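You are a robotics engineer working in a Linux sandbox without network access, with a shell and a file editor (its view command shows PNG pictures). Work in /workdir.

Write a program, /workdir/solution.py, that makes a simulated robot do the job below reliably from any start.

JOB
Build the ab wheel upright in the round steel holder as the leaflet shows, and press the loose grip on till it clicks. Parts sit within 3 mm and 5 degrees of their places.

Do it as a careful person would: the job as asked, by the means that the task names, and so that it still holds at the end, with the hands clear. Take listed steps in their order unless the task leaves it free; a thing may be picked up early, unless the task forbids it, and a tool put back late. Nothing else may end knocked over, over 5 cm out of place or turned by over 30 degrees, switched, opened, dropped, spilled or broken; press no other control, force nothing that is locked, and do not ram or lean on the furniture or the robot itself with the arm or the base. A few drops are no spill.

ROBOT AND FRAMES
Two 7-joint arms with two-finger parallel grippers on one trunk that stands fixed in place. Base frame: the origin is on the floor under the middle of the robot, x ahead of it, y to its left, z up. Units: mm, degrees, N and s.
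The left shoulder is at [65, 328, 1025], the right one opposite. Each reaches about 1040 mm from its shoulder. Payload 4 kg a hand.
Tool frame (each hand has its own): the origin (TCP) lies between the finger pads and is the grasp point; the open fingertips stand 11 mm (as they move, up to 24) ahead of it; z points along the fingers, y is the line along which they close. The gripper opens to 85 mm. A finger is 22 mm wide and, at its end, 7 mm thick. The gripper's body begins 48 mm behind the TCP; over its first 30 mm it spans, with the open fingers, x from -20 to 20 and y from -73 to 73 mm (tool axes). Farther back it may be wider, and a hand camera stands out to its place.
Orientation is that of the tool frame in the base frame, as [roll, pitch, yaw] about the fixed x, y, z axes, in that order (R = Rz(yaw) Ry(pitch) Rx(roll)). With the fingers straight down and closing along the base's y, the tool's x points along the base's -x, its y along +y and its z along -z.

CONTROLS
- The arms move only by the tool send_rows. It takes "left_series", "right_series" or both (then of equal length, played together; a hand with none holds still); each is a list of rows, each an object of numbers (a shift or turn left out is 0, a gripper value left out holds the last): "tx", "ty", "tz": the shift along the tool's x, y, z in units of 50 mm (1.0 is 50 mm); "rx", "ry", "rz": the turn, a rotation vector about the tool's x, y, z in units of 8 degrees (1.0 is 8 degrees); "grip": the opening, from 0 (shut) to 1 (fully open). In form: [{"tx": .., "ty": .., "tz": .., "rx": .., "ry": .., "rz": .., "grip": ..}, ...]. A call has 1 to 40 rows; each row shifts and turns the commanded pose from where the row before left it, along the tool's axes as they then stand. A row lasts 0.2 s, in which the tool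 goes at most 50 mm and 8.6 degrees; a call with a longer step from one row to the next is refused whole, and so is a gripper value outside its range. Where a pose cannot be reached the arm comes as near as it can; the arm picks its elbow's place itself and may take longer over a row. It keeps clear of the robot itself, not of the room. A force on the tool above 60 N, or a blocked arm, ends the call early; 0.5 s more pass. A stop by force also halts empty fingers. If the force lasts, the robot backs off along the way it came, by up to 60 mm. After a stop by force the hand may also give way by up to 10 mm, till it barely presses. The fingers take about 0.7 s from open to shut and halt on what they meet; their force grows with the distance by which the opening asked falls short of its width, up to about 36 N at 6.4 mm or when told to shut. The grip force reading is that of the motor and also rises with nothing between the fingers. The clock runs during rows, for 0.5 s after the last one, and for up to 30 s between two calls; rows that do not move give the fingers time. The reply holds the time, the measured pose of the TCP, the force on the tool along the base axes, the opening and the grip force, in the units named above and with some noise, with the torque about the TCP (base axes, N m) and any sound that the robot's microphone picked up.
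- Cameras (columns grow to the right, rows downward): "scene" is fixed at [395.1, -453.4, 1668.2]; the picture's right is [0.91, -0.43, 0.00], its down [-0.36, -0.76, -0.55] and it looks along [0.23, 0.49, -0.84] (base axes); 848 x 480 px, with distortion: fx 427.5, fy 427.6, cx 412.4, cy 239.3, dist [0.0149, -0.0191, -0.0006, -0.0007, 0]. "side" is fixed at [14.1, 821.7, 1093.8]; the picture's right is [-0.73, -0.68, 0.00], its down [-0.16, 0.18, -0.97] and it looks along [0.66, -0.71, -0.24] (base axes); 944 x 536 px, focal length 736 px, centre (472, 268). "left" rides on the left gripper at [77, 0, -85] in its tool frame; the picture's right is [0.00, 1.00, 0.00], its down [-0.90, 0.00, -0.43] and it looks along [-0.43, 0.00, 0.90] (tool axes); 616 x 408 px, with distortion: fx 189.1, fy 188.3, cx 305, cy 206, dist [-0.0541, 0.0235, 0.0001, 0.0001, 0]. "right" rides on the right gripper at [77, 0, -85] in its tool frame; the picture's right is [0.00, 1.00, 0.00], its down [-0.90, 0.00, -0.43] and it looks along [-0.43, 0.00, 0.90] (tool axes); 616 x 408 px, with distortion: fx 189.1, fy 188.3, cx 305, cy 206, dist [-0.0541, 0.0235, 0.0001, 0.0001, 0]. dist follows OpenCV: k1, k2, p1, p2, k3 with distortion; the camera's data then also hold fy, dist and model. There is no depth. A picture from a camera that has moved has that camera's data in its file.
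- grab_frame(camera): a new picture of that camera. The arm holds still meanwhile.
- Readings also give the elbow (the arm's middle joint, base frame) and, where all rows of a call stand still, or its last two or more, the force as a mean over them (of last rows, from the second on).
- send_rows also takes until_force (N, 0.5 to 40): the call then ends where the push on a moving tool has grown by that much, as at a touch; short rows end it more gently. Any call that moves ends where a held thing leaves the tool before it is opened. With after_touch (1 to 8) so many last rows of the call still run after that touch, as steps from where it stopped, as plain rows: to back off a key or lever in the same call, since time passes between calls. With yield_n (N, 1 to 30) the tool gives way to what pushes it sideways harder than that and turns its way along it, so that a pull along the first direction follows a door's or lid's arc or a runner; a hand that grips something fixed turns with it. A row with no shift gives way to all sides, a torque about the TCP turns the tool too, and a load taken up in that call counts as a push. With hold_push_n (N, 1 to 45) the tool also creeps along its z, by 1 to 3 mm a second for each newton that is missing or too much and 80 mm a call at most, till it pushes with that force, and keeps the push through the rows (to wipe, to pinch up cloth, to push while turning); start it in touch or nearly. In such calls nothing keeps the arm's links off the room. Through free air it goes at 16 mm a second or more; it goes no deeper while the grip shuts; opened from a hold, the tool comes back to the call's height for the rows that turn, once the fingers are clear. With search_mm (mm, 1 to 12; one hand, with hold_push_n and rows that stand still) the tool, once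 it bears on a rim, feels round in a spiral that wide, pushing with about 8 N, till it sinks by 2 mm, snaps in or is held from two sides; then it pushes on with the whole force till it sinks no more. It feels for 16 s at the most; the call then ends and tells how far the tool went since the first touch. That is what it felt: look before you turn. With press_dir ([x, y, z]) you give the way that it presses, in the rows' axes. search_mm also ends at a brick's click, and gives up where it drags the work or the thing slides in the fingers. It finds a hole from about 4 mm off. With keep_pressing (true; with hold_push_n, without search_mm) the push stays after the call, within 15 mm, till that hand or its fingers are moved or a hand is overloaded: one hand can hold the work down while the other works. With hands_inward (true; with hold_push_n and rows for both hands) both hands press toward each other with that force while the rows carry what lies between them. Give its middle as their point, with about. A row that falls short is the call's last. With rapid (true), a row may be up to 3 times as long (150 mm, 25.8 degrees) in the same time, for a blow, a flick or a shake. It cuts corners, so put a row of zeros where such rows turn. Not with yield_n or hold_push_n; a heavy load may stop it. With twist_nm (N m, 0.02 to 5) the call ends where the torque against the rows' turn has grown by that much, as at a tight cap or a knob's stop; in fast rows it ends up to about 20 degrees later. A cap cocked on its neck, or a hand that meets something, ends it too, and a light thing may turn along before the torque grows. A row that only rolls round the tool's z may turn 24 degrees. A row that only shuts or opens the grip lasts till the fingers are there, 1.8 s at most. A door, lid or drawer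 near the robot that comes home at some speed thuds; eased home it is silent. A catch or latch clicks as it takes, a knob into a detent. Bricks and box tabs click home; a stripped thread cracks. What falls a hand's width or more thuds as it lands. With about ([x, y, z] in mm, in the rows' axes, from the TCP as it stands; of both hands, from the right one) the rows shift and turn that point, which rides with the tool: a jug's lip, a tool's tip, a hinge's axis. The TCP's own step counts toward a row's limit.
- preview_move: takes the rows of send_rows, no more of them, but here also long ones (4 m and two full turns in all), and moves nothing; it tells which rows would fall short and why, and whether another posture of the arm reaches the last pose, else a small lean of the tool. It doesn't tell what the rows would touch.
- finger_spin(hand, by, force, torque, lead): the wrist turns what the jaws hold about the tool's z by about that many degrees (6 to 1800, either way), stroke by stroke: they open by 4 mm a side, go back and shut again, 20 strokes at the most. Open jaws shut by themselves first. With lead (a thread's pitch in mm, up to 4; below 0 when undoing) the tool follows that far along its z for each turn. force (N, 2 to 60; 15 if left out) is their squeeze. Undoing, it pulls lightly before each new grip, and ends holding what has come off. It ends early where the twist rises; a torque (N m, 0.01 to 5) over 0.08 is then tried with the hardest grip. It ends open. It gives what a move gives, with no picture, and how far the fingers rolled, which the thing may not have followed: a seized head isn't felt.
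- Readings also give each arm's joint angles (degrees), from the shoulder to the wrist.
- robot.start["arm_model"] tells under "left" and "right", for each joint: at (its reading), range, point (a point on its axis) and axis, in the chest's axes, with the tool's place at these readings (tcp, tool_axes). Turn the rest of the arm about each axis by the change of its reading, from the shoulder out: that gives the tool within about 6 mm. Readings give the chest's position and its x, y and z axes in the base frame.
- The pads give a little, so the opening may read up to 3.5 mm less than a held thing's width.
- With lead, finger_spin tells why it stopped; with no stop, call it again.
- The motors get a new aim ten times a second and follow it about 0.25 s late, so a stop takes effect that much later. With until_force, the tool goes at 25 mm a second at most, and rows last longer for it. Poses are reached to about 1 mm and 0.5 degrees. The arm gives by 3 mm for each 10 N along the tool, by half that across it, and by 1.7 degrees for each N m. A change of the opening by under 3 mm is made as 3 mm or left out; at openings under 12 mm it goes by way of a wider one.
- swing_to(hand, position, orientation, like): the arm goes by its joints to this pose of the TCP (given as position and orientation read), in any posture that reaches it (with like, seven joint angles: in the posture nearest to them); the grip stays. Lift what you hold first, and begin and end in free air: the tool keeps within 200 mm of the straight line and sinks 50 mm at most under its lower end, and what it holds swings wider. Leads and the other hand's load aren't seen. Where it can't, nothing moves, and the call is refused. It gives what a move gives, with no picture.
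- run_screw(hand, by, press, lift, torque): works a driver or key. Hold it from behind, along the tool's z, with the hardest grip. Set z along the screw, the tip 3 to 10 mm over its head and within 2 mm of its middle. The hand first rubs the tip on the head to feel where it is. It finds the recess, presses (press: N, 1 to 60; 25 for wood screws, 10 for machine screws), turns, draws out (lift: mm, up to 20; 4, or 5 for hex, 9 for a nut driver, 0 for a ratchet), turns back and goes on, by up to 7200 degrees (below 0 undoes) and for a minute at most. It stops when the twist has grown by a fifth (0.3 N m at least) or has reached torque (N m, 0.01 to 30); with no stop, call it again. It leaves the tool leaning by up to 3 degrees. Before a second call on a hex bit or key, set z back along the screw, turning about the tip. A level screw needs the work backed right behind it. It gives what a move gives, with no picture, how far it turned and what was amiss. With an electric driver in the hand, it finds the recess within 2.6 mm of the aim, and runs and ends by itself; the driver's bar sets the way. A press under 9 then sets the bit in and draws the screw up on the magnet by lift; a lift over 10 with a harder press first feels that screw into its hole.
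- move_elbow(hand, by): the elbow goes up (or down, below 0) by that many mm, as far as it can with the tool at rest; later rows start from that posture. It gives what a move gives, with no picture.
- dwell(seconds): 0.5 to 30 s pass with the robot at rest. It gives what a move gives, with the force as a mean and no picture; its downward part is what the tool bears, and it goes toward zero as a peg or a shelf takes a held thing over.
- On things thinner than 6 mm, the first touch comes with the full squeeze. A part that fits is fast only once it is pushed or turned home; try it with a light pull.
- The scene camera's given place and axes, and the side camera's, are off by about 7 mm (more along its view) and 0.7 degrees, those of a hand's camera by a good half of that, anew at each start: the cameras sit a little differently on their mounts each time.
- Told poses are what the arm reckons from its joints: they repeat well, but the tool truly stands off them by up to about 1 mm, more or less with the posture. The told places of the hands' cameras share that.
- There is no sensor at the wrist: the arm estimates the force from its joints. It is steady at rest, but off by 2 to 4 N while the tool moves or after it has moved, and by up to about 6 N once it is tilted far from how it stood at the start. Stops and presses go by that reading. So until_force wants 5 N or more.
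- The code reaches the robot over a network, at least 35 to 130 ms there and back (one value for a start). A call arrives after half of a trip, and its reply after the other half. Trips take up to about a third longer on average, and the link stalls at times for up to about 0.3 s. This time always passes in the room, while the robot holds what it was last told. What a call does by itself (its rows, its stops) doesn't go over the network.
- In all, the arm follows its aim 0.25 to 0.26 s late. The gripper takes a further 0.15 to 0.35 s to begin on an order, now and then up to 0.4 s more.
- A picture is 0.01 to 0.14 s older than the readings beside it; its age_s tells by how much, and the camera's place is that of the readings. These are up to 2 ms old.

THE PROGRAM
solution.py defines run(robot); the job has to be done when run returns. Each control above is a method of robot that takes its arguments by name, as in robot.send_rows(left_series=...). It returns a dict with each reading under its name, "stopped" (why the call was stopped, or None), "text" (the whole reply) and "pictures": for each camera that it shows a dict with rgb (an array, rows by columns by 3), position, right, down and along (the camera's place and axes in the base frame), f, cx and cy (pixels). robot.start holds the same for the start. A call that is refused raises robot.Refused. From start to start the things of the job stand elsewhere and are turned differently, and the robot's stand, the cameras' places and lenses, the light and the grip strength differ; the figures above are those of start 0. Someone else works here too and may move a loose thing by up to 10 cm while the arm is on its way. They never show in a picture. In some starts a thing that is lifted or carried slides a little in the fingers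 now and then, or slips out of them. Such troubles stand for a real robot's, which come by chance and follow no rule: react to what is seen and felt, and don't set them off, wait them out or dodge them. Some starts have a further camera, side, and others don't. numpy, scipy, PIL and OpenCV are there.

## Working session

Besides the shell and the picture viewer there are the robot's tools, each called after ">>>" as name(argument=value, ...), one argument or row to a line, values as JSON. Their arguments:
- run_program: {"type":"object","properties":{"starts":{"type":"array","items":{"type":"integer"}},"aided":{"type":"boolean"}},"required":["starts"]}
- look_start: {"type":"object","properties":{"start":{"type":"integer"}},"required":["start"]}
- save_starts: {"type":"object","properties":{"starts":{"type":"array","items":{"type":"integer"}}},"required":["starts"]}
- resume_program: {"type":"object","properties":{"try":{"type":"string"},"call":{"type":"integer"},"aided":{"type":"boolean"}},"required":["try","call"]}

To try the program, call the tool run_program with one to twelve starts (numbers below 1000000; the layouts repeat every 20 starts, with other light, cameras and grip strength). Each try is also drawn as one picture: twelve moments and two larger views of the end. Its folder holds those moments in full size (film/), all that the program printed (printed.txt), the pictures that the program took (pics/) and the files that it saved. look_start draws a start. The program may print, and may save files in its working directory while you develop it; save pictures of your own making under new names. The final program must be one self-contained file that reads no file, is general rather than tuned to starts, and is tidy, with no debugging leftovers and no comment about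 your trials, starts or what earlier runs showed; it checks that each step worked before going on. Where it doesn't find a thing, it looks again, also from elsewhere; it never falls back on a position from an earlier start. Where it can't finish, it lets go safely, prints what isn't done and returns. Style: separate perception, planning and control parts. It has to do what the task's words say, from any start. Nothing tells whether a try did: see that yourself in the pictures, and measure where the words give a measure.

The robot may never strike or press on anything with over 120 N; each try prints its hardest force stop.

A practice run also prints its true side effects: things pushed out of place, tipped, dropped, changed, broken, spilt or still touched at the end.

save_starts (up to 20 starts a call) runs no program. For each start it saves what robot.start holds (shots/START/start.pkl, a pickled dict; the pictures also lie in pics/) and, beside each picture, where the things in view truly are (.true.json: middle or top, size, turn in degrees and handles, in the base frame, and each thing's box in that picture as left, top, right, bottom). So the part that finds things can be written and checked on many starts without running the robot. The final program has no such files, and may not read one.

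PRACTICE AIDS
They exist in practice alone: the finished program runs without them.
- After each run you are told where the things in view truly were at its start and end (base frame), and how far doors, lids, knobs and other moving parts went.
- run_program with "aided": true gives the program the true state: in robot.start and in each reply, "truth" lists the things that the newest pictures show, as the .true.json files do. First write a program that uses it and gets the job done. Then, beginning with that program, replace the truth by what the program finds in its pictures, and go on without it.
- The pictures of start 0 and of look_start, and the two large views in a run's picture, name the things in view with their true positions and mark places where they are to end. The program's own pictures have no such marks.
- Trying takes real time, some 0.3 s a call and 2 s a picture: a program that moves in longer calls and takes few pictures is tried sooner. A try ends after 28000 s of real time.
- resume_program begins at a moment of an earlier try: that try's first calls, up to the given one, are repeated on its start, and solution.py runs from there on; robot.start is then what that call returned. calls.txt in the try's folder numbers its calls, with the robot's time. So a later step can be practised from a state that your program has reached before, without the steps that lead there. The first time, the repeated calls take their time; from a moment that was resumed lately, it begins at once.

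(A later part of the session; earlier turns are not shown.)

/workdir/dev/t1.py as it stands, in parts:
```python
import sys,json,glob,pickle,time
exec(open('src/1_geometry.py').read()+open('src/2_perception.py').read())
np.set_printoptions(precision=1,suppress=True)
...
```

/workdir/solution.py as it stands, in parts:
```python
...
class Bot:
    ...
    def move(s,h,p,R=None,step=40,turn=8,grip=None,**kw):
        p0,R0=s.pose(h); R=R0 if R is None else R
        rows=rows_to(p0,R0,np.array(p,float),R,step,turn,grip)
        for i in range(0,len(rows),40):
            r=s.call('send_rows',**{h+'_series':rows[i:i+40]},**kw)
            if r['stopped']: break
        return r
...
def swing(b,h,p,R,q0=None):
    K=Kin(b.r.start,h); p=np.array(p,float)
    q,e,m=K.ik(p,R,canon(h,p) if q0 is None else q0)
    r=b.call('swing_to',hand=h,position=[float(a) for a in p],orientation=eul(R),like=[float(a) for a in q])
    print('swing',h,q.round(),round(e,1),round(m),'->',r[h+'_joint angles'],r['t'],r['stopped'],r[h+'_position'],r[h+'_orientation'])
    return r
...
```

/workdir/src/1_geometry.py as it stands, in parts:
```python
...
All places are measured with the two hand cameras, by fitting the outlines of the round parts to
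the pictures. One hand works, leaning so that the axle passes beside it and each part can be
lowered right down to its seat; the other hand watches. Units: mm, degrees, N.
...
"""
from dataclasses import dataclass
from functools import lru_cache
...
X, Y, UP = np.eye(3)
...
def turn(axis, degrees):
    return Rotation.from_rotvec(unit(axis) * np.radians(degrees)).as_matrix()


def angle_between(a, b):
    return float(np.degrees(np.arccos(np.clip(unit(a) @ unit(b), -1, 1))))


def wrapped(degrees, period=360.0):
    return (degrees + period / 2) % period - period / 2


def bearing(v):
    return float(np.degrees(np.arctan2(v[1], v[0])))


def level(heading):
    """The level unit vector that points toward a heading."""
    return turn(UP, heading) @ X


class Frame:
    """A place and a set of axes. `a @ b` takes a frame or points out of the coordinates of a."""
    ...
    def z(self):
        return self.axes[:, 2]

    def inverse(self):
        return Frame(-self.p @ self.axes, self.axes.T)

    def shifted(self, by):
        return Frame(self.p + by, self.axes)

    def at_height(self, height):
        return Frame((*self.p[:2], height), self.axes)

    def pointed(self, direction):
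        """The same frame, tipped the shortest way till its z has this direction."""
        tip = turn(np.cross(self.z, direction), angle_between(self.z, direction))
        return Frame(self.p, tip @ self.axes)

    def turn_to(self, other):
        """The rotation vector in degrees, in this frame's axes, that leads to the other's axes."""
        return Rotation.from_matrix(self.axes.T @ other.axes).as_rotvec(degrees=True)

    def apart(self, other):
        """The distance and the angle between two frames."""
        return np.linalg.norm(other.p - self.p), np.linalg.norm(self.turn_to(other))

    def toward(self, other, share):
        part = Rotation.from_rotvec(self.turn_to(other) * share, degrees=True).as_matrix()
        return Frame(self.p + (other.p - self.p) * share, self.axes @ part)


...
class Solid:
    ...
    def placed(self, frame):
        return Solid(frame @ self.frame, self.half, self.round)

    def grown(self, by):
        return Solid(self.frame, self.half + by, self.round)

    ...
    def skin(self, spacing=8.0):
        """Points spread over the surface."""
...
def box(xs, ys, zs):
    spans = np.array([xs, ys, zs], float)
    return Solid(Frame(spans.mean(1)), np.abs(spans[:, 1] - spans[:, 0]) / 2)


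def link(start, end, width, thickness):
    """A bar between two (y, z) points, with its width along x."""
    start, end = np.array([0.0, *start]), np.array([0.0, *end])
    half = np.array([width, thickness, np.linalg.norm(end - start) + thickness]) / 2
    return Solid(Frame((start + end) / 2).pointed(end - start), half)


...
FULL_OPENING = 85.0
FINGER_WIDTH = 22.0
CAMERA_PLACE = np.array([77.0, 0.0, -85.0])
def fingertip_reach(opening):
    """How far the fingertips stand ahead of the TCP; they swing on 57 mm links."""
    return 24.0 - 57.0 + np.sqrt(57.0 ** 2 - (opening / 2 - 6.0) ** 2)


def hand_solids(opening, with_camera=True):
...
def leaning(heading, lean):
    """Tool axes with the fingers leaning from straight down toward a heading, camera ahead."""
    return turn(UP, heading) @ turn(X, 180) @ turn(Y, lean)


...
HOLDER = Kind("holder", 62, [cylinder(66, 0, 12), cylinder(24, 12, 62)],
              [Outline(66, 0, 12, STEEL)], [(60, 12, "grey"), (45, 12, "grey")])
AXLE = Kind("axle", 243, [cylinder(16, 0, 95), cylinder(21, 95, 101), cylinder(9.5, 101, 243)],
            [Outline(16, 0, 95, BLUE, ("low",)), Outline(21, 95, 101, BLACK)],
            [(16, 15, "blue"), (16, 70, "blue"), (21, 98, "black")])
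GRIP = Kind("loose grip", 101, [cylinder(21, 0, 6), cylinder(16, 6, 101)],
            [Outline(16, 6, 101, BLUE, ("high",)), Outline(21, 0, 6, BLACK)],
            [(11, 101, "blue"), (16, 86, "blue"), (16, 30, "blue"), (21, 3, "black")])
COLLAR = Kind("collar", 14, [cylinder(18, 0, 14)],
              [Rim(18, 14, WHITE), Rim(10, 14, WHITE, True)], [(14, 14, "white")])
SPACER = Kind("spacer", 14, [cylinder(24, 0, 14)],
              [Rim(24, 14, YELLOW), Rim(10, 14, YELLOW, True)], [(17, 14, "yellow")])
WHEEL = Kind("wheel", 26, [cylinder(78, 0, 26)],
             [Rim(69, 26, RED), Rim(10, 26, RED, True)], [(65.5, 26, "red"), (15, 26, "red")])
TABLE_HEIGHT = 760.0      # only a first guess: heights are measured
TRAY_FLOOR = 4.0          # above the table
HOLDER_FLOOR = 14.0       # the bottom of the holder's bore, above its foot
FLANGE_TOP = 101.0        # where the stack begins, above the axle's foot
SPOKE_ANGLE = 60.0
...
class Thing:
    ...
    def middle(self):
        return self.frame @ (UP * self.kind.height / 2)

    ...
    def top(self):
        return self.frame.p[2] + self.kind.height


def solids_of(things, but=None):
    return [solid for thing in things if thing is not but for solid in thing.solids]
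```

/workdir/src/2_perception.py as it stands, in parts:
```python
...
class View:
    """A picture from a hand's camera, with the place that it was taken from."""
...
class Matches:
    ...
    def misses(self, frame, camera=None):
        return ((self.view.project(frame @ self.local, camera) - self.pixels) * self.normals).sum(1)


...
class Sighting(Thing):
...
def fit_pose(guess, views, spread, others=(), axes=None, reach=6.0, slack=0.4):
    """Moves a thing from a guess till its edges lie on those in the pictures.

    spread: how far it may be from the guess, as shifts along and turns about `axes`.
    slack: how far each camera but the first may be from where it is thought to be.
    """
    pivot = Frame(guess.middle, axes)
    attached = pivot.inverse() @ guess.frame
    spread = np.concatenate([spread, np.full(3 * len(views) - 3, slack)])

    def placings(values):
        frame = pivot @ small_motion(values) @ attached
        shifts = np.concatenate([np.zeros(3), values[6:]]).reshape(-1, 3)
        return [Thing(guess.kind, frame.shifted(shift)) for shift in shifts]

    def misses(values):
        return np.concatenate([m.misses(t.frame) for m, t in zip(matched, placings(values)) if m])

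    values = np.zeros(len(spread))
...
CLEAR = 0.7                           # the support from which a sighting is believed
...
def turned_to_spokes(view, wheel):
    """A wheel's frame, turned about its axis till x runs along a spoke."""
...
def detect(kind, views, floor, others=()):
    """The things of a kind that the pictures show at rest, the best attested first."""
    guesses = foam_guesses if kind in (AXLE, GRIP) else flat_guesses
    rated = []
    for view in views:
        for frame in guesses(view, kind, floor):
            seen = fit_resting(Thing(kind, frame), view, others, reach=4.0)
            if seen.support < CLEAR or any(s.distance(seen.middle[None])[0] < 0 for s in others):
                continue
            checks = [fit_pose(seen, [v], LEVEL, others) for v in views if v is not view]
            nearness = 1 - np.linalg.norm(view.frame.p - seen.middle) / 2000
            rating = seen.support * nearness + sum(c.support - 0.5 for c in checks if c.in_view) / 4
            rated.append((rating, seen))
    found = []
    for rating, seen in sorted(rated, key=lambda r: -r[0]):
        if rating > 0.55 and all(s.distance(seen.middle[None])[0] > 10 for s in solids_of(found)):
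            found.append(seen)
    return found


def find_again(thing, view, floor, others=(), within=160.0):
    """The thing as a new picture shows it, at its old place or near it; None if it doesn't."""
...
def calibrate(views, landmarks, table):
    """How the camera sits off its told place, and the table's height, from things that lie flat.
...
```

View /workdir/v/a.png

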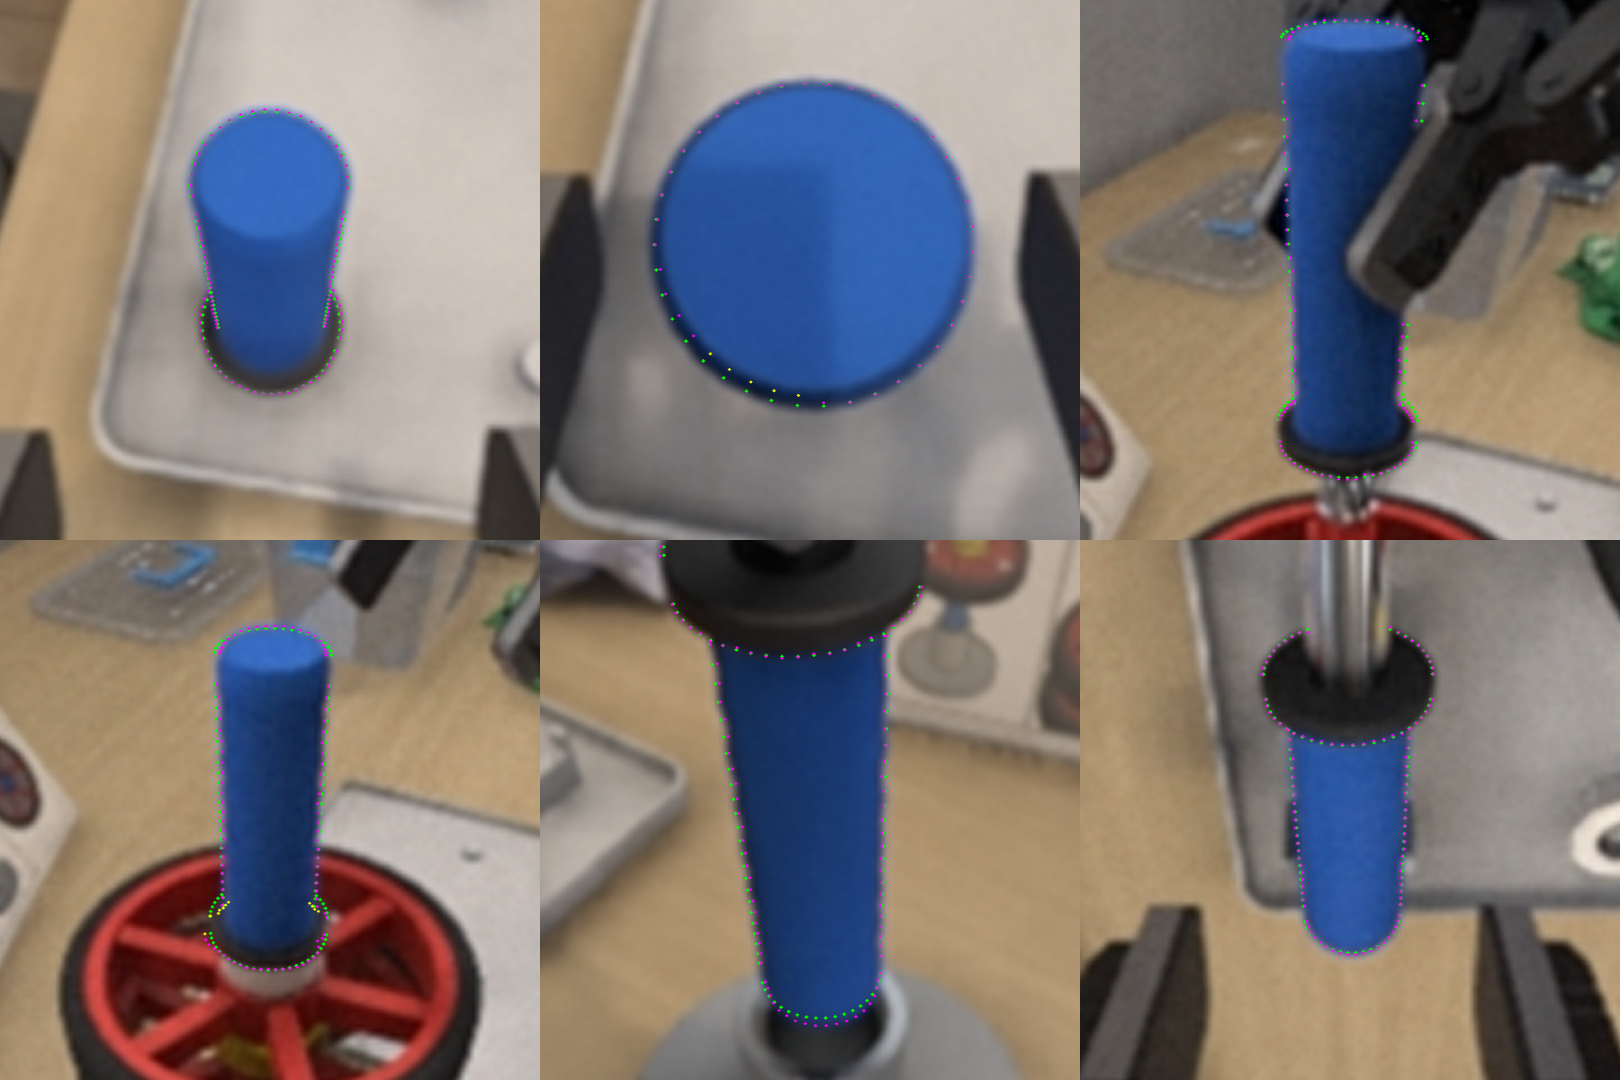

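```bash
cd /workdir; python3 - <<'EOF'
p='src/2_perception.py'; s=open(p).read()
s=s.replace('''    slack: how far each camera but the first may be from where it is thought to be.
    """''','''    slack: how far each camera but the first may be from where it is thought to be.
    Blur makes a thing look a little fatter or thinner; that is fitted too, as the last value.
    """''')
s=s.replace("np.full(3 * len(views) - 3, slack)])","np.full(3 * len(views) - 3, slack), [0.2]])")
s=s.replace("np.zeros(3), values[6:]]).reshape(-1, 3)","np.zeros(3), values[6:-1]]).reshape(-1, 3)")
s=s.replace('''        return np.concatenate([m.misses(t.frame) for m, t in zip(matched, placings(values)) if m])
''','''        pairs = zip(matched, placings(values))
        return np.concatenate([m.misses(thing.frame) for m, thing in pairs if m]) + values[-1]
''')
s=s.replace('''            if seen.support < CLEAR or any(s.distance(seen.middle[None])[0] < 0 for s in others):
''','''            if seen.support < CLEAR or seen.clashes(others):
''')
s=s.replace('''        if rating > 0.55 and all(s.distance(seen.middle[None])[0] > 10 for s in solids_of(found)):
''','''        if rating > 0.55 and not seen.clashes(solids_of(found)):
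''')
open(p,'w').write(s)
p='src/1_geometry.py'; s=open(p).read()
s=s.replace('''        return self.frame.p[2] + self.kind.height
''','''        return self.frame.p[2] + self.kind.height

    def clashes(self, solids):
        """Whether the thing would be where something else already is."""
        return any(solid.distance(self.middle[None])[0] < 13 for solid in solids)
''')
open(p,'w').write(s)
EOF
cat > src/3_planning.py <<'EOF'


# ==================================================================================================
# Planning
# ==================================================================================================

ORDER = (AXLE, COLLAR, WHEEL, SPACER, WHEEL, COLLAR, GRIP)    # the leaflet's steps, from below

SHOULDER = np.array([65.0, 328.0, 1025.0])    # the left one; a side is 1 for left, -1 for right
WRIST = np.array([0.0, 0.0, -310.0])          # in the tool frame
EASY_HEADING = -65.0    # for the left hand: pointing inward, which keeps the wrist off the trunk
HOVER = 115.0           # the fingertips' height above the table while a part is sighted
GAP = 6.0               # between a carried part and the top that it goes over


class Scene:
    """What is known of the table: the holder with what is on it, and the parts that lie about."""

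    def __init__(self):
        self.table = TABLE_HEIGHT
        self.stack = []
        self.loose = []

    @property
    def things(self):
        return self.stack + self.loose

    @property
    def to_do(self):
        return ORDER[max(len(self.stack) - 1, 0):]

    @property
    def landmark(self):
        """The thing in the stack that shows best where the axle stands."""
        return [thing for thing in self.stack if thing.kind in (HOLDER, WHEEL)][-1]

    @property
    def top(self):
        return max(thing.top for thing in self.stack)

    @property
    def seat(self):
        """The height at which the next part's foot comes to rest."""
        heights = [FLANGE_TOP if t.kind is AXLE else t.kind.height for t in self.stack[1:]]
        return self.table + HOLDER_FLOOR + sum(heights)

    def floor(self, kind):
        return self.table + (0 if kind is HOLDER else TRAY_FLOOR)

    def on_axis(self, height):
        return Frame((*self.stack[0].frame.p[:2], height))

    def shift_stack(self, by):
        for thing in self.stack:
            thing.frame = thing.frame.shifted(by)

    def obstacles(self, but=None):
        """The things, the table, and the space behind the holder, where the leaflet stands."""
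        solids = solids_of(self.things, but) + [box((0, 1500), (-1500, 1500), (0, self.table))]
        if self.stack:
            solids.append(box((165, 400), (-330, 200), (0, 270)).placed(self.on_axis(self.table)))
        return solids


@dataclass(frozen=True)
class Hold:
    """How a kind of part is taken, with the hand coming from its -x side."""
    width: float         # what the pads close on
    opening: float       # with which the fingers come and go
    lean: float          # from the part's axis, so that the hand passes beside the axle
    on_part: tuple       # this point of the part ...
    on_tool: tuple       # ... lies at this point of the tool

    @property
    def tool(self):
        return Frame(self.on_part, leaning(0, self.lean)) @ Frame(self.on_tool).inverse()


def low_corner(width):
    """The middle between the corners of the pads that are lowest when the hand leans."""
    return -FINGER_WIDTH / 2, 0, fingertip_reach(width)


HOLDS = {
    AXLE: Hold(19, 40, 70, (0, 0, 121.5), (0, 0, 12)),       # by the rod, at its balance
    COLLAR: Hold(36, 48, 50, (0, 0, 2.5), low_corner(36)),
    SPACER: Hold(48, 60, 50, (0, 0, 2.5), low_corner(48)),
    WHEEL: Hold(10, 20, 30, (-42.5, 0, 8), low_corner(10)),  # by a spoke
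    GRIP: Hold(31, 52, 50, (0, 0, 58), (0, 0, 12)),
}
LYING_GRIP = Hold(31, 52, 72, (0, 0, 50), (0, 0, 13))


def hold_for(thing):
    lying = abs(thing.frame.z[2]) < 0.5
    return LYING_GRIP if thing.kind is GRIP and lying else HOLDS[thing.kind]


@lru_cache(maxsize=None)
def hand_skin(opening):
    return np.concatenate([solid.skin() for solid in hand_solids(opening)])


def body_of(opening, held=None):
    """Points all over a hand and what it holds, in the tool frame."""
    carried = [solid.skin() for solid in held.solids] if held else []
    return np.concatenate([hand_skin(round(opening)), *carried])


def clearance(body, pose, obstacles):
    points = pose @ body
    near = [s for s in obstacles if s.distance(pose.p[None])[0] < 360]
    return min((float(solid.distance(points).min()) for solid in near), default=100.0)


def awkwardness(side, pose, heading):
    """A cost for a tool pose: the arm folded or stretched too far, the hand turned from its ease."""
    span = np.linalg.norm(pose @ WRIST - SHOULDER * (1, side, 1))
    return max(0.0, 360 - span, span - 640) + 0.5 * abs(wrapped(heading - side * EASY_HEADING))


def heading_of(pose):
    """The heading of a tool pose, by the line along which its fingers close."""
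    return bearing(np.cross(UP, pose.axes[:, 1]))


def steps_between(start, goal, step, degrees):
    distance, angle = start.apart(goal)
    count = max(int(np.ceil(max(distance / step, angle / degrees))), 1)
    return [start.toward(goal, (k + 1) / count) for k in range(count)]


def steps_along(start, way, step, degrees):
    legs = zip([start, *way], way)
    return [pose for a, b in legs for pose in steps_between(a, b, step, degrees)]


def routes(start, goal, body, obstacles):
    """Free ways from one tool pose to another: straight, then ever higher over what is between."""
    margin = min(20.0, clearance(body, start, obstacles), clearance(body, goal, obstacles)) - 2
    higher = max(start.p[2], goal.p[2])
    ways = [[goal]] + [[start.at_height(higher + extra), goal.at_height(higher + extra), goal]
                       for extra in (0, 50, 100, 170, 250)]
    for way in ways:
        if all(clearance(body, pose, obstacles) > margin for pose in steps_along(start, way, 15, 6)):
            yield way


def grasps(scene, part, side, obstacles, avoid=()):
    """Tool poses that take a part, each after the pose from which it is sighted; easiest first."""
    hold = hold_for(part)
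    down = -UP @ part.frame.axes
    if part.kind is WHEEL:
        turns = np.arange(0, 360, SPOKE_ANGLE)
    elif abs(down[2]) < 0.5:
        turns = bearing(down) + np.array([0, -20, 20])
    else:
        turns = np.arange(0, 360, 10)
    poses = [part.frame @ Frame(axes=turn(UP, angle)) @ hold.tool for angle in turns]
    poses.sort(key=lambda pose: awkwardness(side, pose, heading_of(pose))
               + 200 * abs(pose.axes[2, 1])
               + sum(150 for heading in avoid if abs(wrapped(heading_of(pose) - heading)) < 25))
    body = body_of(hold.opening)
    part_top = max(solid.skin()[:, 2].max() for solid in part.solids)
    for grasp in poses:
        lowest = (grasp @ body)[:, 2].min()
        hover = grasp.shifted(UP * (max(scene.table + HOVER, part_top + 25) - lowest))
        if all(clearance(body, pose, obstacles) > 3 for pose in steps_between(hover, grasp, 15, 6)):
            yield hover, grasp


def over_axis(scene, held, heading):
    """The tool pose that holds a part upright just over the top of the stack."""
    return scene.on_axis(scene.top + GAP) @ Frame(axes=turn(UP, heading)) @ held.frame.inverse()


def placings(scene, held, side):
    """Tool poses over the axis, each with the pose on the seat below it; easiest first.

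    A second wheel has its spokes over those of the first.
    """
    headings = np.arange(-180, 180, 5)
    if held.kind is WHEEL and scene.landmark.kind is WHEEL:
        headings = bearing(scene.landmark.frame.axes[:, 0]) + np.arange(0, 360, SPOKE_ANGLE)
    overs = [over_axis(scene, held, heading) for heading in headings]
    pairs = [(over, over.shifted(UP * (scene.seat - scene.top - GAP))) for over in overs]
    return sorted(pairs, key=lambda p: max(awkwardness(side, pose, heading_of(pose)) for pose in p))


def free_drop(body, pose, drop, obstacles):
    """How much of a drop the hand can make without touching anything."""
    for depth in np.arange(1.0, drop + 1):
        if clearance(body, pose.shifted(-UP * depth), obstacles) < 1.5:
            return depth - 1
    return drop


def camera_pose(camera, heading, lean):
    """The tool pose that puts its camera at a place."""
    return Frame(camera, leaning(heading, lean)) @ Frame(CAMERA_PLACE).inverse()


def viewpoints(target, side, away, above, lean):
    """Tool poses whose camera faces a point from so far away and above; easiest first."""
    poses = [(camera_pose(target - away * level(heading) + UP * (above + extra), heading, lean),
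              heading, extra)
             for heading in range(-130, 131, 10) for extra in (0, 40, 80)]
    poses.sort(key=lambda p: awkwardness(side, p[0], p[1]) + p[2])
    return [pose for pose, _, _ in poses]


def watching_poses(scene, side):
    """For the idle hand: it sees the top of the stack and what comes over it from the side."""
    height = max(scene.top + 130, scene.table + 255) if len(scene.stack) < 2 else scene.table + 390
    return viewpoints(scene.on_axis(height).p, side, 235, 0, 65)


def inspection_poses(scene, side, top):
    """For the working hand: it looks down on the stack, held much as it is when it brings a part."""
    return viewpoints(scene.on_axis(top).p, side, 115, 165, 45)


def calibration_poses(target, side):
    """Looks at one place from well apart, in several turns of the hand."""
    for heading, lean, distance in ((-45, 15, 240), (-70, 55, 250), (-115, 30, 330),
                                    (-110, 50, 230), (-90, 15, 225)):
        line = leaning(side * heading, lean - 15)[:, 2]
        yield camera_pose(target - distance * line, side * heading, lean)


def survey_poses(scene, side):
    """Looks straight down on one side of the table; the later ones are for what the first miss."""
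    places = ((440, 290, 450), (590, 240, 430), (470, 520, 430), (360, 200, 470))
    return [camera_pose((x, side * y, scene.table + z), 0, 25) for x, y, z in places]


def easy_posture(side, pose):
    """Joint angles near those of an arm that reaches a pose with its elbow up."""
    return [-side * bearing(pose.p - SHOULDER * (1, side, 1)), 10.0, 0.0, 100.0, 0.0, 55.0, 0.0]
EOF
cat > src/4_control.py <<'EOF'


# ==================================================================================================
# Control
# ==================================================================================================

ROW_MM, ROW_DEGREES, ROWS_A_CALL = 50.0, 8.0, 40
ATTEMPTS = 7            # at each part
PRESSES = (15, 25, 38)  # the pushes tried on the loose grip, N


class Setback(Exception):
    """A step did not work out. The part can be tried again after a new look at the table."""


class Impasse(Exception):
    """The job can't go on."""


class Link:
    """The robot, its latest readings, and what its microphone has heard."""

    def __init__(self, robot):
        self.robot = robot
        self.readings = robot.start
        self.heard = ""

    def call(self, control, **arguments):
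        self.readings = getattr(self.robot, control)(**arguments)
        self.heard += f" {self.readings.get('heard') or ''}"
        return self.readings["stopped"]


class Hand:
    """One arm with its gripper and camera."""

    def __init__(self, link, name):
        self.link, self.name = link, name
        self.side = 1 if name == "left" else -1
        self.mount = Frame()    # how the camera sits off its told place
        self.aim = self.pose    # the commanded pose, from which rows count
        self.held = None        # the part in the fingers, in the tool frame
        self.other = None

    @property
    def pose(self):
        angles = self.link.readings[f"{self.name}_orientation"]
        return Frame(self.link.readings[f"{self.name}_position"],
                     Rotation.from_euler("xyz", angles, degrees=True).as_matrix())

    @property
    def width(self):
        return float(np.clip(self.link.readings[f"{self.name}_width"], 0, FULL_OPENING))

    @property
    def load(self):
        """The part in the fingers, in the base frame."""
        return Thing(self.held.kind, self.pose @ self.held.frame)

    @property
    def body(self):
        return body_of(self.width, self.held)

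    def solids(self, with_camera=True):
        return [solid.placed(self.pose) for solid in hand_solids(self.width, with_camera)]

    def look(self):
        picture = self.link.robot.grab_frame(camera=self.name)["pictures"][self.name]
        hands = self.solids(with_camera=False) + self.other.solids()
        return View(picture, self.mount, [solid.grown(1.5) for solid in hands])

    def rows(self, way, step, degrees):
        poses = [self.aim, *steps_along(self.aim, way, step, degrees)]
        values = [(*(a.inverse() @ b.p) / ROW_MM, *a.turn_to(b) / ROW_DEGREES)
                  for a, b in zip(poses, poses[1:])]
        return [dict(zip(("tx", "ty", "tz", "rx", "ry", "rz"), map(float, v))) for v in values]

    def send(self, rows, **options):
        """Plays rows and tells why they were stopped, if they were. Notices a part that is lost."""
        stopped = None
        while rows and not stopped:
            stopped = self.link.call("send_rows", **{f"{self.name}_series": rows[:ROWS_A_CALL]},
                                     **options)
            rows = rows[ROWS_A_CALL:]
        if stopped:
            self.aim = self.pose
        if self.held and self.width < HOLDS[self.held.kind].width - 5:
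            self.held, self.aim = None, self.pose
            raise Setback("it slipped out of the fingers")
        return stopped

    def can_follow(self, way):
        rows = self.rows(way, 1000, 90)
        reply = self.link.robot.preview_move(**{f"{self.name}_series": rows})
        return "every row is in reach" in reply["text"]

    def move(self, *way, step=35.0, **options):
        """Goes through the poses; False if it was stopped or fell short."""
        if self.send(self.rows(way, step, ROW_DEGREES * 0.9), **options):
            return False
        distance, angle = self.pose.apart(way[-1])
        self.aim = way[-1] if distance < 3.5 and angle < 2 else self.pose
        return distance < 12 and angle < 4

    def shift(self, by, **options):
        return self.move(self.aim.shifted(by), **options)

    def centre(self, point, target):
        """Brings a point of the tool onto a target, against the stiction of the joints."""
        for _ in range(3):
            miss = target - self.pose @ point
            if np.linalg.norm(miss[:2]) < 0.5 and abs(miss[2]) < 1:
                break
            self.shift(miss)

    def swing(self, pose):
        """Goes to a pose by the joints, with the elbow up; False if it can't."""
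        angles = Rotation.from_matrix(pose.axes).as_euler("xyz", degrees=True)
        try:
            stopped = self.link.call("swing_to", hand=self.name, position=pose.p.tolist(),
                                     orientation=angles.tolist(), like=easy_posture(self.side, pose))
        except self.link.robot.Refused:
            return False
        self.aim = self.pose if stopped else pose
        return not stopped

    def open(self, opening):
        self.held = None
        if abs(self.width - opening) > 2:
            self.send([{"grip": min(opening / FULL_OPENING, 1.0)}])

    def shut(self):
        self.send([{"grip": 0.0}])

    def press_down(self, force):
        """Pushes straight down till the tool bears this force."""
        self.send([{}] * 10, hold_push_n=force, press_dir=(-UP @ self.aim.axes).tolist())
        self.aim = self.pose


class Job:
    """The steps of the job. One hand works and the other watches; they swap as the parts lie."""

    def __init__(self, robot):
        self.link = Link(robot)
        self.hands = left, right = Hand(self.link, "left"), Hand(self.link, "right")
        left.other, right.other = right, left
        self.scene = Scene()
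        self.worker = left
        self.disagreement = None    # how far the watching hand sees the stack off the working one
        self.taken_from = None      # where the part in the fingers lay
        self.blocked = []           # the headings at which the present part could not be taken

    @property
    def watcher(self):
        return self.worker.other

    # --- getting about

    def obstacles(self, hand, but=None):
        return self.scene.obstacles(but) + hand.other.solids()

    def try_ways(self, hand, choices):
        obstacles = self.obstacles(hand)
        for choice in choices:
            for way in islice(routes(hand.aim, choice[0], hand.body, obstacles), 2):
                if hand.can_follow([*way, *choice[1:]]):
                    if not hand.move(*way):
                        raise Setback("the arm was stopped on its way")
                    return choice
        return None

    def travel(self, hand, choices):
        """Goes to the first pose of the first choice whose later poses are in reach from there."""
        choices = list(islice(choices, 8))
        choice = self.try_ways(hand, choices)
        if choice is None and choices:
            high = self.scene.table + (480 if hand.held else 400)
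            if hand.shift(UP * max(high - hand.aim.p[2], 0)):
                if any(hand.swing(first.at_height(high)) for first, *_ in choices[:3]):
                    choice = self.try_ways(hand, choices)
        if choice is None:
            raise Setback("the arm finds no way there")
        return choice

    def go_to_look(self, hand, poses):
        """Takes the camera to the first of the poses that is free and in reach."""
        hand.open(FULL_OPENING)
        obstacles = self.obstacles(hand)
        self.travel(hand, ([p] for p in poses if clearance(hand.body, p, obstacles) > 20))

    # --- looking

    def survey(self):
        """Finds the holder and the parts still to be put on, from more places while any is missing."""
        scene, views = self.scene, []
        self.disagreement = None
        for poses in zip(*(survey_poses(scene, hand.side) for hand in self.hands)):
            for hand, pose in zip(self.hands, poses):
                with suppress(Setback):
                    self.go_to_look(hand, [pose, pose.shifted(UP * 60)])
            views += [hand.look() for hand in self.hands]
            wanted = list(scene.to_do) + [HOLDER] * (len(scene.stack) < 2)
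            built, found = scene.stack * (HOLDER not in wanted), []
            for kind in (WHEEL, HOLDER, AXLE, GRIP, SPACER, COLLAR):
                if kind in wanted:
                    seen = detect(kind, views, scene.floor(kind), solids_of(built + found))
                    found += seen[:wanted.count(kind)]
            scene.stack = built or [thing for thing in found if thing.kind is HOLDER]
            scene.loose = [thing for thing in found if thing.kind is not HOLDER]
            if len(found) == len(wanted):
                break
        if not scene.stack:
            raise Impasse("the holder is not to be seen")
        return views

    def prepare(self):
        """Finds everything, and measures how each camera sits on its hand."""
        scene = self.scene
        for hand in self.hands:
            hand.swing(survey_poses(scene, hand.side)[0])
        first_views, tables = self.survey(), []
        flat = [thing for thing in scene.things if thing.kind not in (AXLE, GRIP)]
        landmarks = [Thing(t.kind, Frame(t.frame.p).at_height(scene.floor(t.kind))) for t in flat]
        for hand, view in zip(self.hands, first_views):
            views = [view]
            wheel = max(flat, key=lambda t: (t.kind is WHEEL, hand.side * t.frame.p[1]))
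            for pose in calibration_poses(wheel.middle, hand.side):
                if clearance(hand.body, pose, self.obstacles(hand)) > 25:
                    if self.try_ways(hand, [[pose]]):
                        views.append(hand.look())
            hand.mount, table, count = calibrate(views, landmarks, scene.table)
            if count < 3:
                raise Setback(f"too few looks to place the {hand.name} camera")
            tables.append(table)
            self.go_to_look(hand, survey_poses(scene, hand.side))
        scene.table = float(np.mean(tables))
        self.survey()

    def stack_offset(self, view, others=()):
        """How far a picture shows the stack off where it is thought to be; None if not at all."""
        landmark = self.scene.landmark
        hiding = solids_of(self.scene.things, but=landmark) + list(others)
        seen = fit_pose(landmark, [view], (10, 10, 1.5, 0.3, 0.3, 0.1), hiding)
        if seen.support < CLEAR:
            seen = find_again(landmark, view, landmark.frame.p[2], others)
        return None if seen is None else (seen.middle - landmark.middle) * (1, 1, 0)

    def sight_stack(self, top):
        """Both hands look at the stack. Gives their pictures, brought to agree; None if it's amiss."""
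        scene = self.scene
        self.go_to_look(self.watcher, watching_poses(scene, self.watcher.side))
        self.go_to_look(self.worker, inspection_poses(scene, self.worker.side, top))
        own, watched = self.worker.look(), self.watcher.look()
        offset = self.stack_offset(own)
        if offset is None:
            return None
        scene.shift_stack(offset)
        if scene.landmark.kind is WHEEL:
            scene.landmark.frame = turned_to_spokes(own, scene.landmark)
        self.disagreement = self.stack_offset(watched)
        if self.disagreement is None:
            return [own]
        watched.frame = watched.frame.shifted(-self.disagreement)
        return [own, watched]

    def resight(self, part):
        """Measures a part anew with the working hand, and its neighbours too; gives how far it moved."""
        scene, view, before = self.scene, self.worker.look(), part.middle
        for thing in sorted(scene.loose, key=lambda t: t is not part):
            if np.linalg.norm(thing.middle - before) > 220:
                continue
            others = solids_of(scene.things, but=thing)
            seen = find_again(thing, view, scene.floor(thing.kind), others)
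            if seen:
                thing.frame = turned_to_spokes(view, seen) if thing.kind is WHEEL else seen.frame
            elif thing is part:
                raise Setback("it is no longer where it was")
        return np.linalg.norm(part.middle - before)

    def sight_load(self):
        """Measures how the part sits in the fingers, and follows the stack if that has moved."""
        scene, hand = self.scene, self.worker
        views = [hand.look()]
        if self.disagreement is not None:
            watched = self.watcher.look()
            watched.frame = watched.frame.shifted(-self.disagreement)
            drift = self.stack_offset(watched, hand.load.solids)
            if drift is not None and np.linalg.norm(drift) > 2.5:
                scene.shift_stack(drift)
            views.append(watched)
        seen = fit_held(hand.load, views, hand.pose.axes, solids_of(scene.things))
        if seen.support < 0.45:
            raise Setback("it doesn't sit in the fingers as it should")
        hand.held.frame = hand.pose.inverse() @ seen.frame

    # --- handling a part

    def take(self, part):
        """Closes the working hand on a part, after a look from above and one between the fingers."""
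        scene, hand = self.scene, self.worker
        moved = np.inf
        for _ in range(5):
            hand.open(hold_for(part).opening)
            obstacles = self.obstacles(hand, but=part)
            _, grasp = self.travel(hand, grasps(scene, part, hand.side, obstacles, self.blocked))
            if moved < 12:
                break
            moved = self.resight(part)
        else:
            raise Setback("it doesn't stay in one place")

        if not hand.move(grasp, step=5, until_force=8):
            self.blocked.append(heading_of(grasp))
            raise Setback("the fingers met something")
        hand.centre(np.zeros(3), grasp.p)
        seen = fit_pose(part, [hand.look()], (4, 4, 1, 0.3, 0.3, 0.3), solids_of(scene.things, part))
        if seen.in_view and (seen.support < 0.4 or np.linalg.norm(seen.middle - part.middle) > 5):
            raise Setback("it is not between the fingers")
        hand.shut()
        hold = hold_for(part)
        if not -4 < hand.width - hold.width < 2.5:
            self.blocked.append(heading_of(grasp))
            raise Setback("the fingers did not close on it")
        scene.loose.remove(part)
        self.taken_from = hand.pose
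        hand.held = Thing(part.kind, hand.pose.inverse() @ grasp @ hold.tool.inverse())

    def lift(self):
        """Draws the part off its peg and takes it up as high as it has to go."""
        hand = self.worker
        clear = hand.aim.shifted(UP * 25)
        if not hand.move(clear, step=8):
            raise Setback("it doesn't come up")

    def bring_over_axis(self):
        """Holds the part upright over the axis, by how it is seen to sit in the fingers."""
        scene, hand = self.scene, self.worker
        self.travel(hand, placings(scene, hand.held, hand.side))
        for _ in range(4):
            self.sight_load()
            load = hand.load.frame
            goal = over_axis(scene, hand.held, bearing(load.pointed(UP).axes[:, 0]))
            distance, angle = hand.pose.apart(goal)
            if distance > 5 or angle > 3:
                self.travel(hand, [[goal]])
            else:
                hand.move(hand.aim @ hand.pose.inverse() @ goal)
                hand.centre(hand.held.frame.p, scene.on_axis(scene.top + GAP).p)
                return
        raise Setback("it doesn't come to rest over the axis")

    def thread(self):
        """Gets the part's foot past the top of the stack, feeling round the axis if it bears on it."""
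        scene, hand = self.scene, self.worker
        over = scene.on_axis(scene.top + GAP).p
        for offset in (np.zeros(3), *(2.5 * level(h) for h in (0, 180, 90, 270)),
                       *(4.5 * level(h) for h in (45, 225, 135, 315))):
            hand.centre(hand.held.frame.p, over + offset)
            hand.shift(-UP * (GAP + 14), step=2, until_force=6)
            if hand.load.frame.p[2] < scene.top - 9:
                return
            hand.shift(UP * (over[2] - hand.load.frame.p[2]), step=5)
        raise Setback("it doesn't go on")

    def lower(self):
        """Slides the part down to its seat, or as near to it as the hand can follow."""
        scene, hand = self.scene, self.worker
        rest = {AXLE: -4, GRIP: -1}.get(hand.held.kind, 1.5)
        drop = hand.load.frame.p[2] - scene.seat - rest
        drop = free_drop(body_of(hand.width), hand.pose, drop, solids_of(scene.stack))
        hand.shift(-UP * drop, step=4, until_force=8)

    def press_home(self):
        """Pushes the loose grip down, ever more firmly, till it clicks."""
        for force in PRESSES:
            if self.clicked():
                return
            self.worker.press_down(force)

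    def clicked(self):
        return "snap" in self.link.heard or "click" in self.link.heard

    def let_go(self):
        """Opens the fingers and draws them back the way they point."""
        hand = self.worker
        hand.open(HOLDS[hand.held.kind].opening)
        hand.shift(-70 * hand.aim.z, step=15)

    def put_back(self):
        """Sets the part in the fingers down where it was taken from."""
        hand = self.worker
        if hand.load.frame.p[2] < self.scene.top + GAP:
            hand.shift(UP * (self.scene.top + GAP - hand.load.frame.p[2]), step=10)
        self.travel(hand, [[self.taken_from.shifted(UP * 50), self.taken_from]])
        hand.move(self.taken_from, step=3, until_force=6)
        hand.open(HOLDS[hand.held.kind].opening)

    def free_hand(self):
        """After a setback: leaves the working hand empty and up in the clear."""
        hand = self.worker
        if hand.held:
            with suppress(Setback):
                self.put_back()
        if not hand.held:
            hand.open(max(hand.width + 10, 20) if hand.width < 70 else hand.width)
            hand.shift(-30 * hand.aim.z + UP * 40, step=12, until_force=15)

    # --- the job

    def seated(self, kind):
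        """Whether the next part is seen on its seat; if so, it joins the stack."""
        scene = self.scene
        part = Thing(kind, scene.on_axis(scene.seat))
        scene.stack.append(part)
        views = self.sight_stack(scene.top)
        if views:
            seen = fit_pose(part, views, (0.7, 0.7, 6, 0.5, 0.5, 0.1), solids_of(scene.things, part))
            if seen.support > 0.55 and abs(seen.frame.p[2] - part.frame.p[2]) < 3:
                return True
        scene.stack.pop()
        return False

    def add(self, kind):
        """One attempt at the next part."""
        scene = self.scene
        parts = [thing for thing in scene.loose if thing.kind is kind]
        if not parts:
            raise Setback("it is not to be seen")
        part = max(parts, key=lambda thing: self.worker.side * thing.middle[1])
        worker = self.hands[0 if part.middle[1] > scene.landmark.middle[1] else 1]
        if worker is not self.worker or self.disagreement is None:
            self.worker = worker
            if not self.sight_stack(scene.top):
                raise Setback("the stack is not to be seen")
        self.take(part)
        self.lift()
        self.bring_over_axis()
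        self.thread()
        self.link.heard = ""
        self.lower()
        if kind is GRIP:
            self.press_home()
        self.let_go()

    def build(self):
        self.prepare()
        for kind in ORDER:
            self.blocked = []
            for _ in range(ATTEMPTS):
                try:
                    self.add(kind)
                except Setback as setback:
                    print(f"{kind.name}: {setback}")
                    self.free_hand()
                if self.seated(kind):
                    print(f"{kind.name}: in its place")
                    break
                self.survey()
            else:
                raise Impasse(f"the {kind.name} could not be put on")


def run(robot):
    job = Job(robot)
    try:
        job.build()
        print("The ab wheel is built.")
    except (Setback, Impasse) as trouble:
        left = ", ".join(kind.name for kind in job.scene.to_do)
        print(f"Not finished, as {trouble}. Still to be put on: {left}.")
EOF
sed -i 's/^from dataclasses import dataclass$/from contextlib import suppress\nfrom dataclasses import dataclass/' src/1_geometry.py
cat > dev/hook.py <<'EOF'


# ---- development hook
import pickle as _pickle, time as _time, traceback as _tb
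np.set_printoptions(precision=1, suppress=True, linewidth=200)
_LOG = []
_NAMES = {'spoked wheel': WHEEL, 'steel axle holder': HOLDER, 'ab wheel axle': AXLE, 'loose foam grip': GRIP, 'spacer': SPACER, 'collar': COLLAR}
_STATE = dict(tag='', truth=[], job=None, real={})
class _Proxy:
    def __init__(s, r):
        s._r = r; s.start = r.start; s.Refused = r.Refused; s.last = r.start
    def __getattr__(s, n):
        f = getattr(s._r, n)
        def g(**kw):
            t0 = _time.time()
            try:
                out = f(**kw)
            except s.Refused as e:
                print('      REFUSED', n, e); raise
            k = _STATE['real'].setdefault(n, [0, 0]); k[0] += 1; k[1] += _time.time() - t0
            if n == 'grab_frame':
                c = kw['camera']; j = _STATE['job']
                pic = dict(out['pictures'][c]); pic['rgb'] = None
                _STATE['truth'] = out.get('truth') or []
                _LOG.append(dict(tag=_STATE['tag'], cam=c, pic=pic, png=cv2.imencode('.png', np.ascontiguousarray(out['pictures'][c]['rgb']))[1].tobytes(),
                                 r={k: v for k, v in s.last.items() if k not in ('pictures', 'arm_model', 'truth')}, truth=out.get('truth'),
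                                 mount={h.name: (h.mount.p, h.mount.axes) for h in j.hands}, table=j.scene.table,
                                 stack=[(t.kind.name, t.frame.p, t.frame.axes) for t in j.scene.stack], loose=[(t.kind.name, t.frame.p, t.frame.axes) for t in j.scene.loose],
                                 held=[(h.name, h.held.kind.name, h.held.frame.p, h.held.frame.axes) for h in j.hands if h.held], dis=j.disagreement))
            elif n == 'preview_move':
                if 'every row' not in out['text']: print('      preview:', out['text'][:150].replace('\n', ' '))
            else:
                s.last = out
                h = kw.get('hand') or ('left' if 'left_series' in kw else 'right')
                if out['stopped'] or out.get('heard'):
                    print(f"      t={out['t']} {h} {out[h+'_position']} F={out[h+'_contact_force']} w={out[h+'_width']} stop={str(out['stopped'])[:110]} heard={out.get('heard')}")
            return out
        return g
def _err(t):
    c = [x for x in _STATE['truth'] if _NAMES.get(x['name']) is t.kind]
    if not c: return ''
    x = min(c, key=lambda x: np.linalg.norm(t.middle - x['centre']))
    return f" err={t.middle - x['centre']} tilt={x['tilt']}"
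def _show(t):
    return f"{t.kind.name} {t.middle} tilt={angle_between(t.frame.z, UP):.1f}" + (f" sup={t.support:.2f}" if hasattr(t, 'support') else '') + _err(t)
def _wrap(cls, name, after=None, quiet=False):
    f = getattr(cls, name)
    def g(self, *a, **k):
        old = _STATE['tag']; _STATE['tag'] = name + ':' + str(len(self.scene.stack))
        try:
            out = f(self, *a, **k)
        finally:
            _STATE['tag'] = old
        h = self.worker
        msg = after(self, a, out) if after else ''
        print(f"  [{self.link.readings['t']:.0f} #{len(_LOG)}] {name} {h.name[0]} {msg}")
        return out
    setattr(cls, name, g)
def _pose(j):
    h = j.worker; return f"tcp={h.pose.p} hd={heading_of(h.pose):.0f} w={h.width:.1f} F={j.link.readings[h.name+'_contact_force']}" + (f" foot={h.load.frame.p}" if h.held else '')
_init = Job.__init__
def _init2(self, robot):
    _init(self, robot); _STATE['job'] = self
Job.__init__ = _init2
_wrap(Job, 'survey', lambda j, a, o: f"{len(o)} views\n" + '\n'.join('        ' + _show(t) for t in j.scene.things))
_wrap(Job, 'prepare', lambda j, a, o: f"table={j.scene.table:.1f} " + ' '.join(f"{h.mount.p} {Frame().turn_to(h.mount).round(2).tolist()}" for h in j.hands))
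_wrap(Job, 'sight_stack', lambda j, a, o: f"{o and len(o)} {_show(j.scene.landmark)} dis={j.disagreement}")
_wrap(Job, 'resight', lambda j, a, o: f"moved={o:.1f} {_show(a[0])}")
for _n in ('take', 'bring_over_axis', 'thread', 'lower', 'press_home', 'put_back', 'free_hand'):
    _wrap(Job, _n, lambda j, a, o: _pose(j))
_wrap(Job, 'sight_load', lambda j, a, o: f"foot-axis={j.worker.load.frame.p - j.scene.on_axis(j.scene.top).p}")
_wrap(Job, 'seated', lambda j, a, o: str(o))
_fit_held = fit_held
def fit_held(guess, views, *a):
    s = _fit_held(guess, views, *a)
    print('        held', _show(s), 'shift', s.middle - guess.middle, f"turn={guess.frame.apart(s.frame)[1]:.1f}")
    return s
_fit_pose = fit_pose
def fit_pose(guess, views, spread, *a, **k):
    s = _fit_pose(guess, views, spread, *a, **k)
    if tuple(spread)[:3] in ((0.7, 0.7, 6), (4, 4, 1), (10, 10, 1.5)):
        print('        fit', tuple(spread)[:3], _show(s), 'shift', s.middle - guess.middle, '' if s.in_view else 'NOT IN VIEW')
    return s
_run = run
def run(robot):
    t0 = _time.time()
    try:
        _run(_Proxy(robot))
    except Exception:
        print(_tb.format_exc())
    _pickle.dump(_LOG, open('log.pkl', 'wb'))
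    print('real', round(_time.time() - t0), {k: (v[0], round(v[1])) for k, v in _STATE['real'].items()})
EOF
cat > dev/build.sh <<'EOF'
#!/bin/bash
cd /workdir
cat src/[1-4]_*.py > solution.py
[ "$1" = final ] || cat dev/hook.py $2 >> solution.py
python3 -c "exec(open('solution.py').read())" && wc -l solution.py
EOF
chmod +x dev/build.sh; dev/build.sh; python3 -m pyflakes solution.py 2>&1 | head
```

```text
1450 solution.py
python3.13: No module named pyflakes
```

>>> run_program(
  starts=[0],
  aided=true,
)

```text
start 0: the program ran to its end; ended at 337 s after 271 calls; force stops 0; side effects: none; picture: runs/008_start0/film.png
truly, at the start (base frame, mm): steel axle holder middle [584.0, 102.0, 791.0], turned -100.0 degrees; ab wheel axle middle [652.0, 384.0, 789.0], turned 0.0 degrees; collar middle [565.0, 481.0, 771.0], turned -90.0 degrees; spoked wheel middle [527.0, 345.0, 777.0], turned -90.0 degrees; spacer middle [485.0, 479.0, 771.0], turned -90.0 degrees; spoked wheel middle [533.0, -116.0, 777.0], turned -90.0 degrees; collar middle [571.0, -253.0, 771.0], turned -90.0 degrees; loose foam grip middle [491.0, -253.0, 814.0], turned -90.0 degrees; left ab wheel parts tray middle [565.0, 385.0, 774.0], turned -90.0 degrees; right ab wheel parts tray middle [571.0, -161.0, 772.0], turned -90.0 degrees
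truly, at the end (base frame, mm): steel axle holder middle [584.0, 102.0, 791.0], turned -100.0 degrees; ab wheel axle middle [584.0, 103.0, 895.0], turned -59.0 degrees; collar middle [584.0, 102.0, 882.0], turned -94.0 degrees; spoked wheel middle [584.0, 102.0, 902.0], turned -64.0 degrees; spacer middle [584.0, 103.0, 922.0], turned -84.0 degrees; spoked wheel middle [583.0, 102.0, 942.0], turned -124.0 degrees; collar middle [584.0, 102.0, 962.0], turned -108.0 degrees; loose foam grip middle [584.0, 103.0, 1020.0], turned -95.0 degrees; left ab wheel parts tray middle [562.0, 385.0, 774.0], turned -90.0 degrees; right ab wheel parts tray middle [572.0, -161.0, 772.0], turned -90.0 degrees
truly, parts that move: table box left latch turns from 0 (shut) to 150 (open) degrees: 148 at the start, 148 to 148 on the way, 148 at the end
rr=[ 2.5 -0.4  0.4] tilt=0 shift [-0.8  0.9  1. ] 
        fit (10, 10, 1.5) wheel [583.2 101.1 940.1] tilt=0.2 sup=0.00 err=[ 0.2 -0.9 -1.9] tilt=0 shift [-2.3 -0.4 -1.3] 
  [299 #58] sight_stack r 1 wheel [585.5 101.6 941.4] tilt=0.0 err=[ 2.5 -0.4 -0.6] tilt=0 dis=None
        fit (0.7, 0.7, 6) collar [585.3 101.2 962.4] tilt=0.1 sup=0.65 err=[ 1.3 -0.8  0.4] tilt=0 shift [-0.2 -0.3  0.9] 
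  [299 #58] seated r True
collar: in its place
        fit (10, 10, 1.5) wheel [585.4 101.3 942.2] tilt=0.1 sup=1.00 err=[ 2.4 -0.7  0.2] tilt=0 shift [-0.  -0.3  0.8] 
        fit (10, 10, 1.5) wheel [583.3 100.9 940.2] tilt=0.2 sup=0.00 err=[ 0.3 -1.1 -1.8] tilt=0 shift [-2.1 -0.4 -1.3] 
  [301 #60] sight_stack r 1 wheel [585.4 101.3 941.4] tilt=0.0 err=[ 2.4 -0.7 -0.6] tilt=0 dis=None
  [306 #61] resight r moved=2.0 loose grip [ 493.3 -256.9  811.8] tilt=0.2 sup=0.96 err=[ 1.3 -3.9 -2.2] tilt=0
        fit (4, 4, 1) loose grip [ 493.9 -256.4  812.2] tilt=0.5 sup=0.85 err=[ 1.9 -3.4 -1.8] tilt=0 shift [0.6 0.4 0.4] 
  [315 #62] take r tcp=[ 489.8 -265.2  827.1] hd=70 w=30.8 F=[-1.7, -0.2, -1.9] foot=[ 493.1 -256.9  761.3]
        held loose grip [ 589.4  101.6 1073. ] tilt=0.5 sup=0.90 err=[ 1.4 -3.4 -2. ] tilt=0 shift [2.7 0.1 1. ] turn=0.3
  [322 #63] sight_load r foot-axis=[3.6 0.2 6.1]
  [322 #63] bring_over_axis r tcp=[ 578.    93.2 1086.2] hd=65 w=30.8 F=[-0.4, -1.1, -0.9] foot=[ 585.3  101.4 1021.5]
  [326 #63] thread r tcp=[ 578.    94.1 1067.2] hd=65 w=30.8 F=[-1.5, -0.7, -1.1] foot=[ 585.3  102.2 1002.5]
  [328 #63] lower r tcp=[ 578.2   93.5 1033.8] hd=64 w=30.8 F=[-1.7, -0.4, 1.9] foot=[585.6 101.6 969.1]
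      t=330.8 right [578.7, 93.8, 1032.1] F=[-2.7, -0.7, 15.0] w=30.8 stop=None heard=snap
  [331 #63] press_home r tcp=[ 578.7   93.8 1032.1] hd=65 w=30.8 F=[-2.7, -0.7, 15.0] foot=[586.4 102.9 967.6]
        fit (10, 10, 1.5) wheel [585.2 101.3 941.8] tilt=0.1 sup=1.00 err=[ 2.2 -0.7 -0.2] tilt=0 shift [-0.2  0.   0.4] 
        fit (10, 10, 1.5) wheel [583.3 101.2 940.3] tilt=0.2 sup=1.00 err=[ 0.3 -0.8 -1.7] tilt=0 shift [-1.9 -0.1 -1.1] 
  [337 #65] sight_stack r 2 wheel [585.2 101.3 941.4] tilt=0.0 err=[ 2.2 -0.7 -0.6] tilt=0 dis=[-1.9 -0.1 -0. ]
        fit (0.7, 0.7, 6) loose grip [ 586.   101.5 1019.9] tilt=0.5 sup=0.82 err=[ 2.  -1.5 -0.1] tilt=0 shift [0.8 0.2 1. ] 
  [337 #65] seated r True
loose grip: in its place
The ab wheel is built.
real 615 {'swing_to': (2, 25), 'preview_move': (59, 46), 'send_rows': (145, 422), 'grab_frame': (65, 87)}
```

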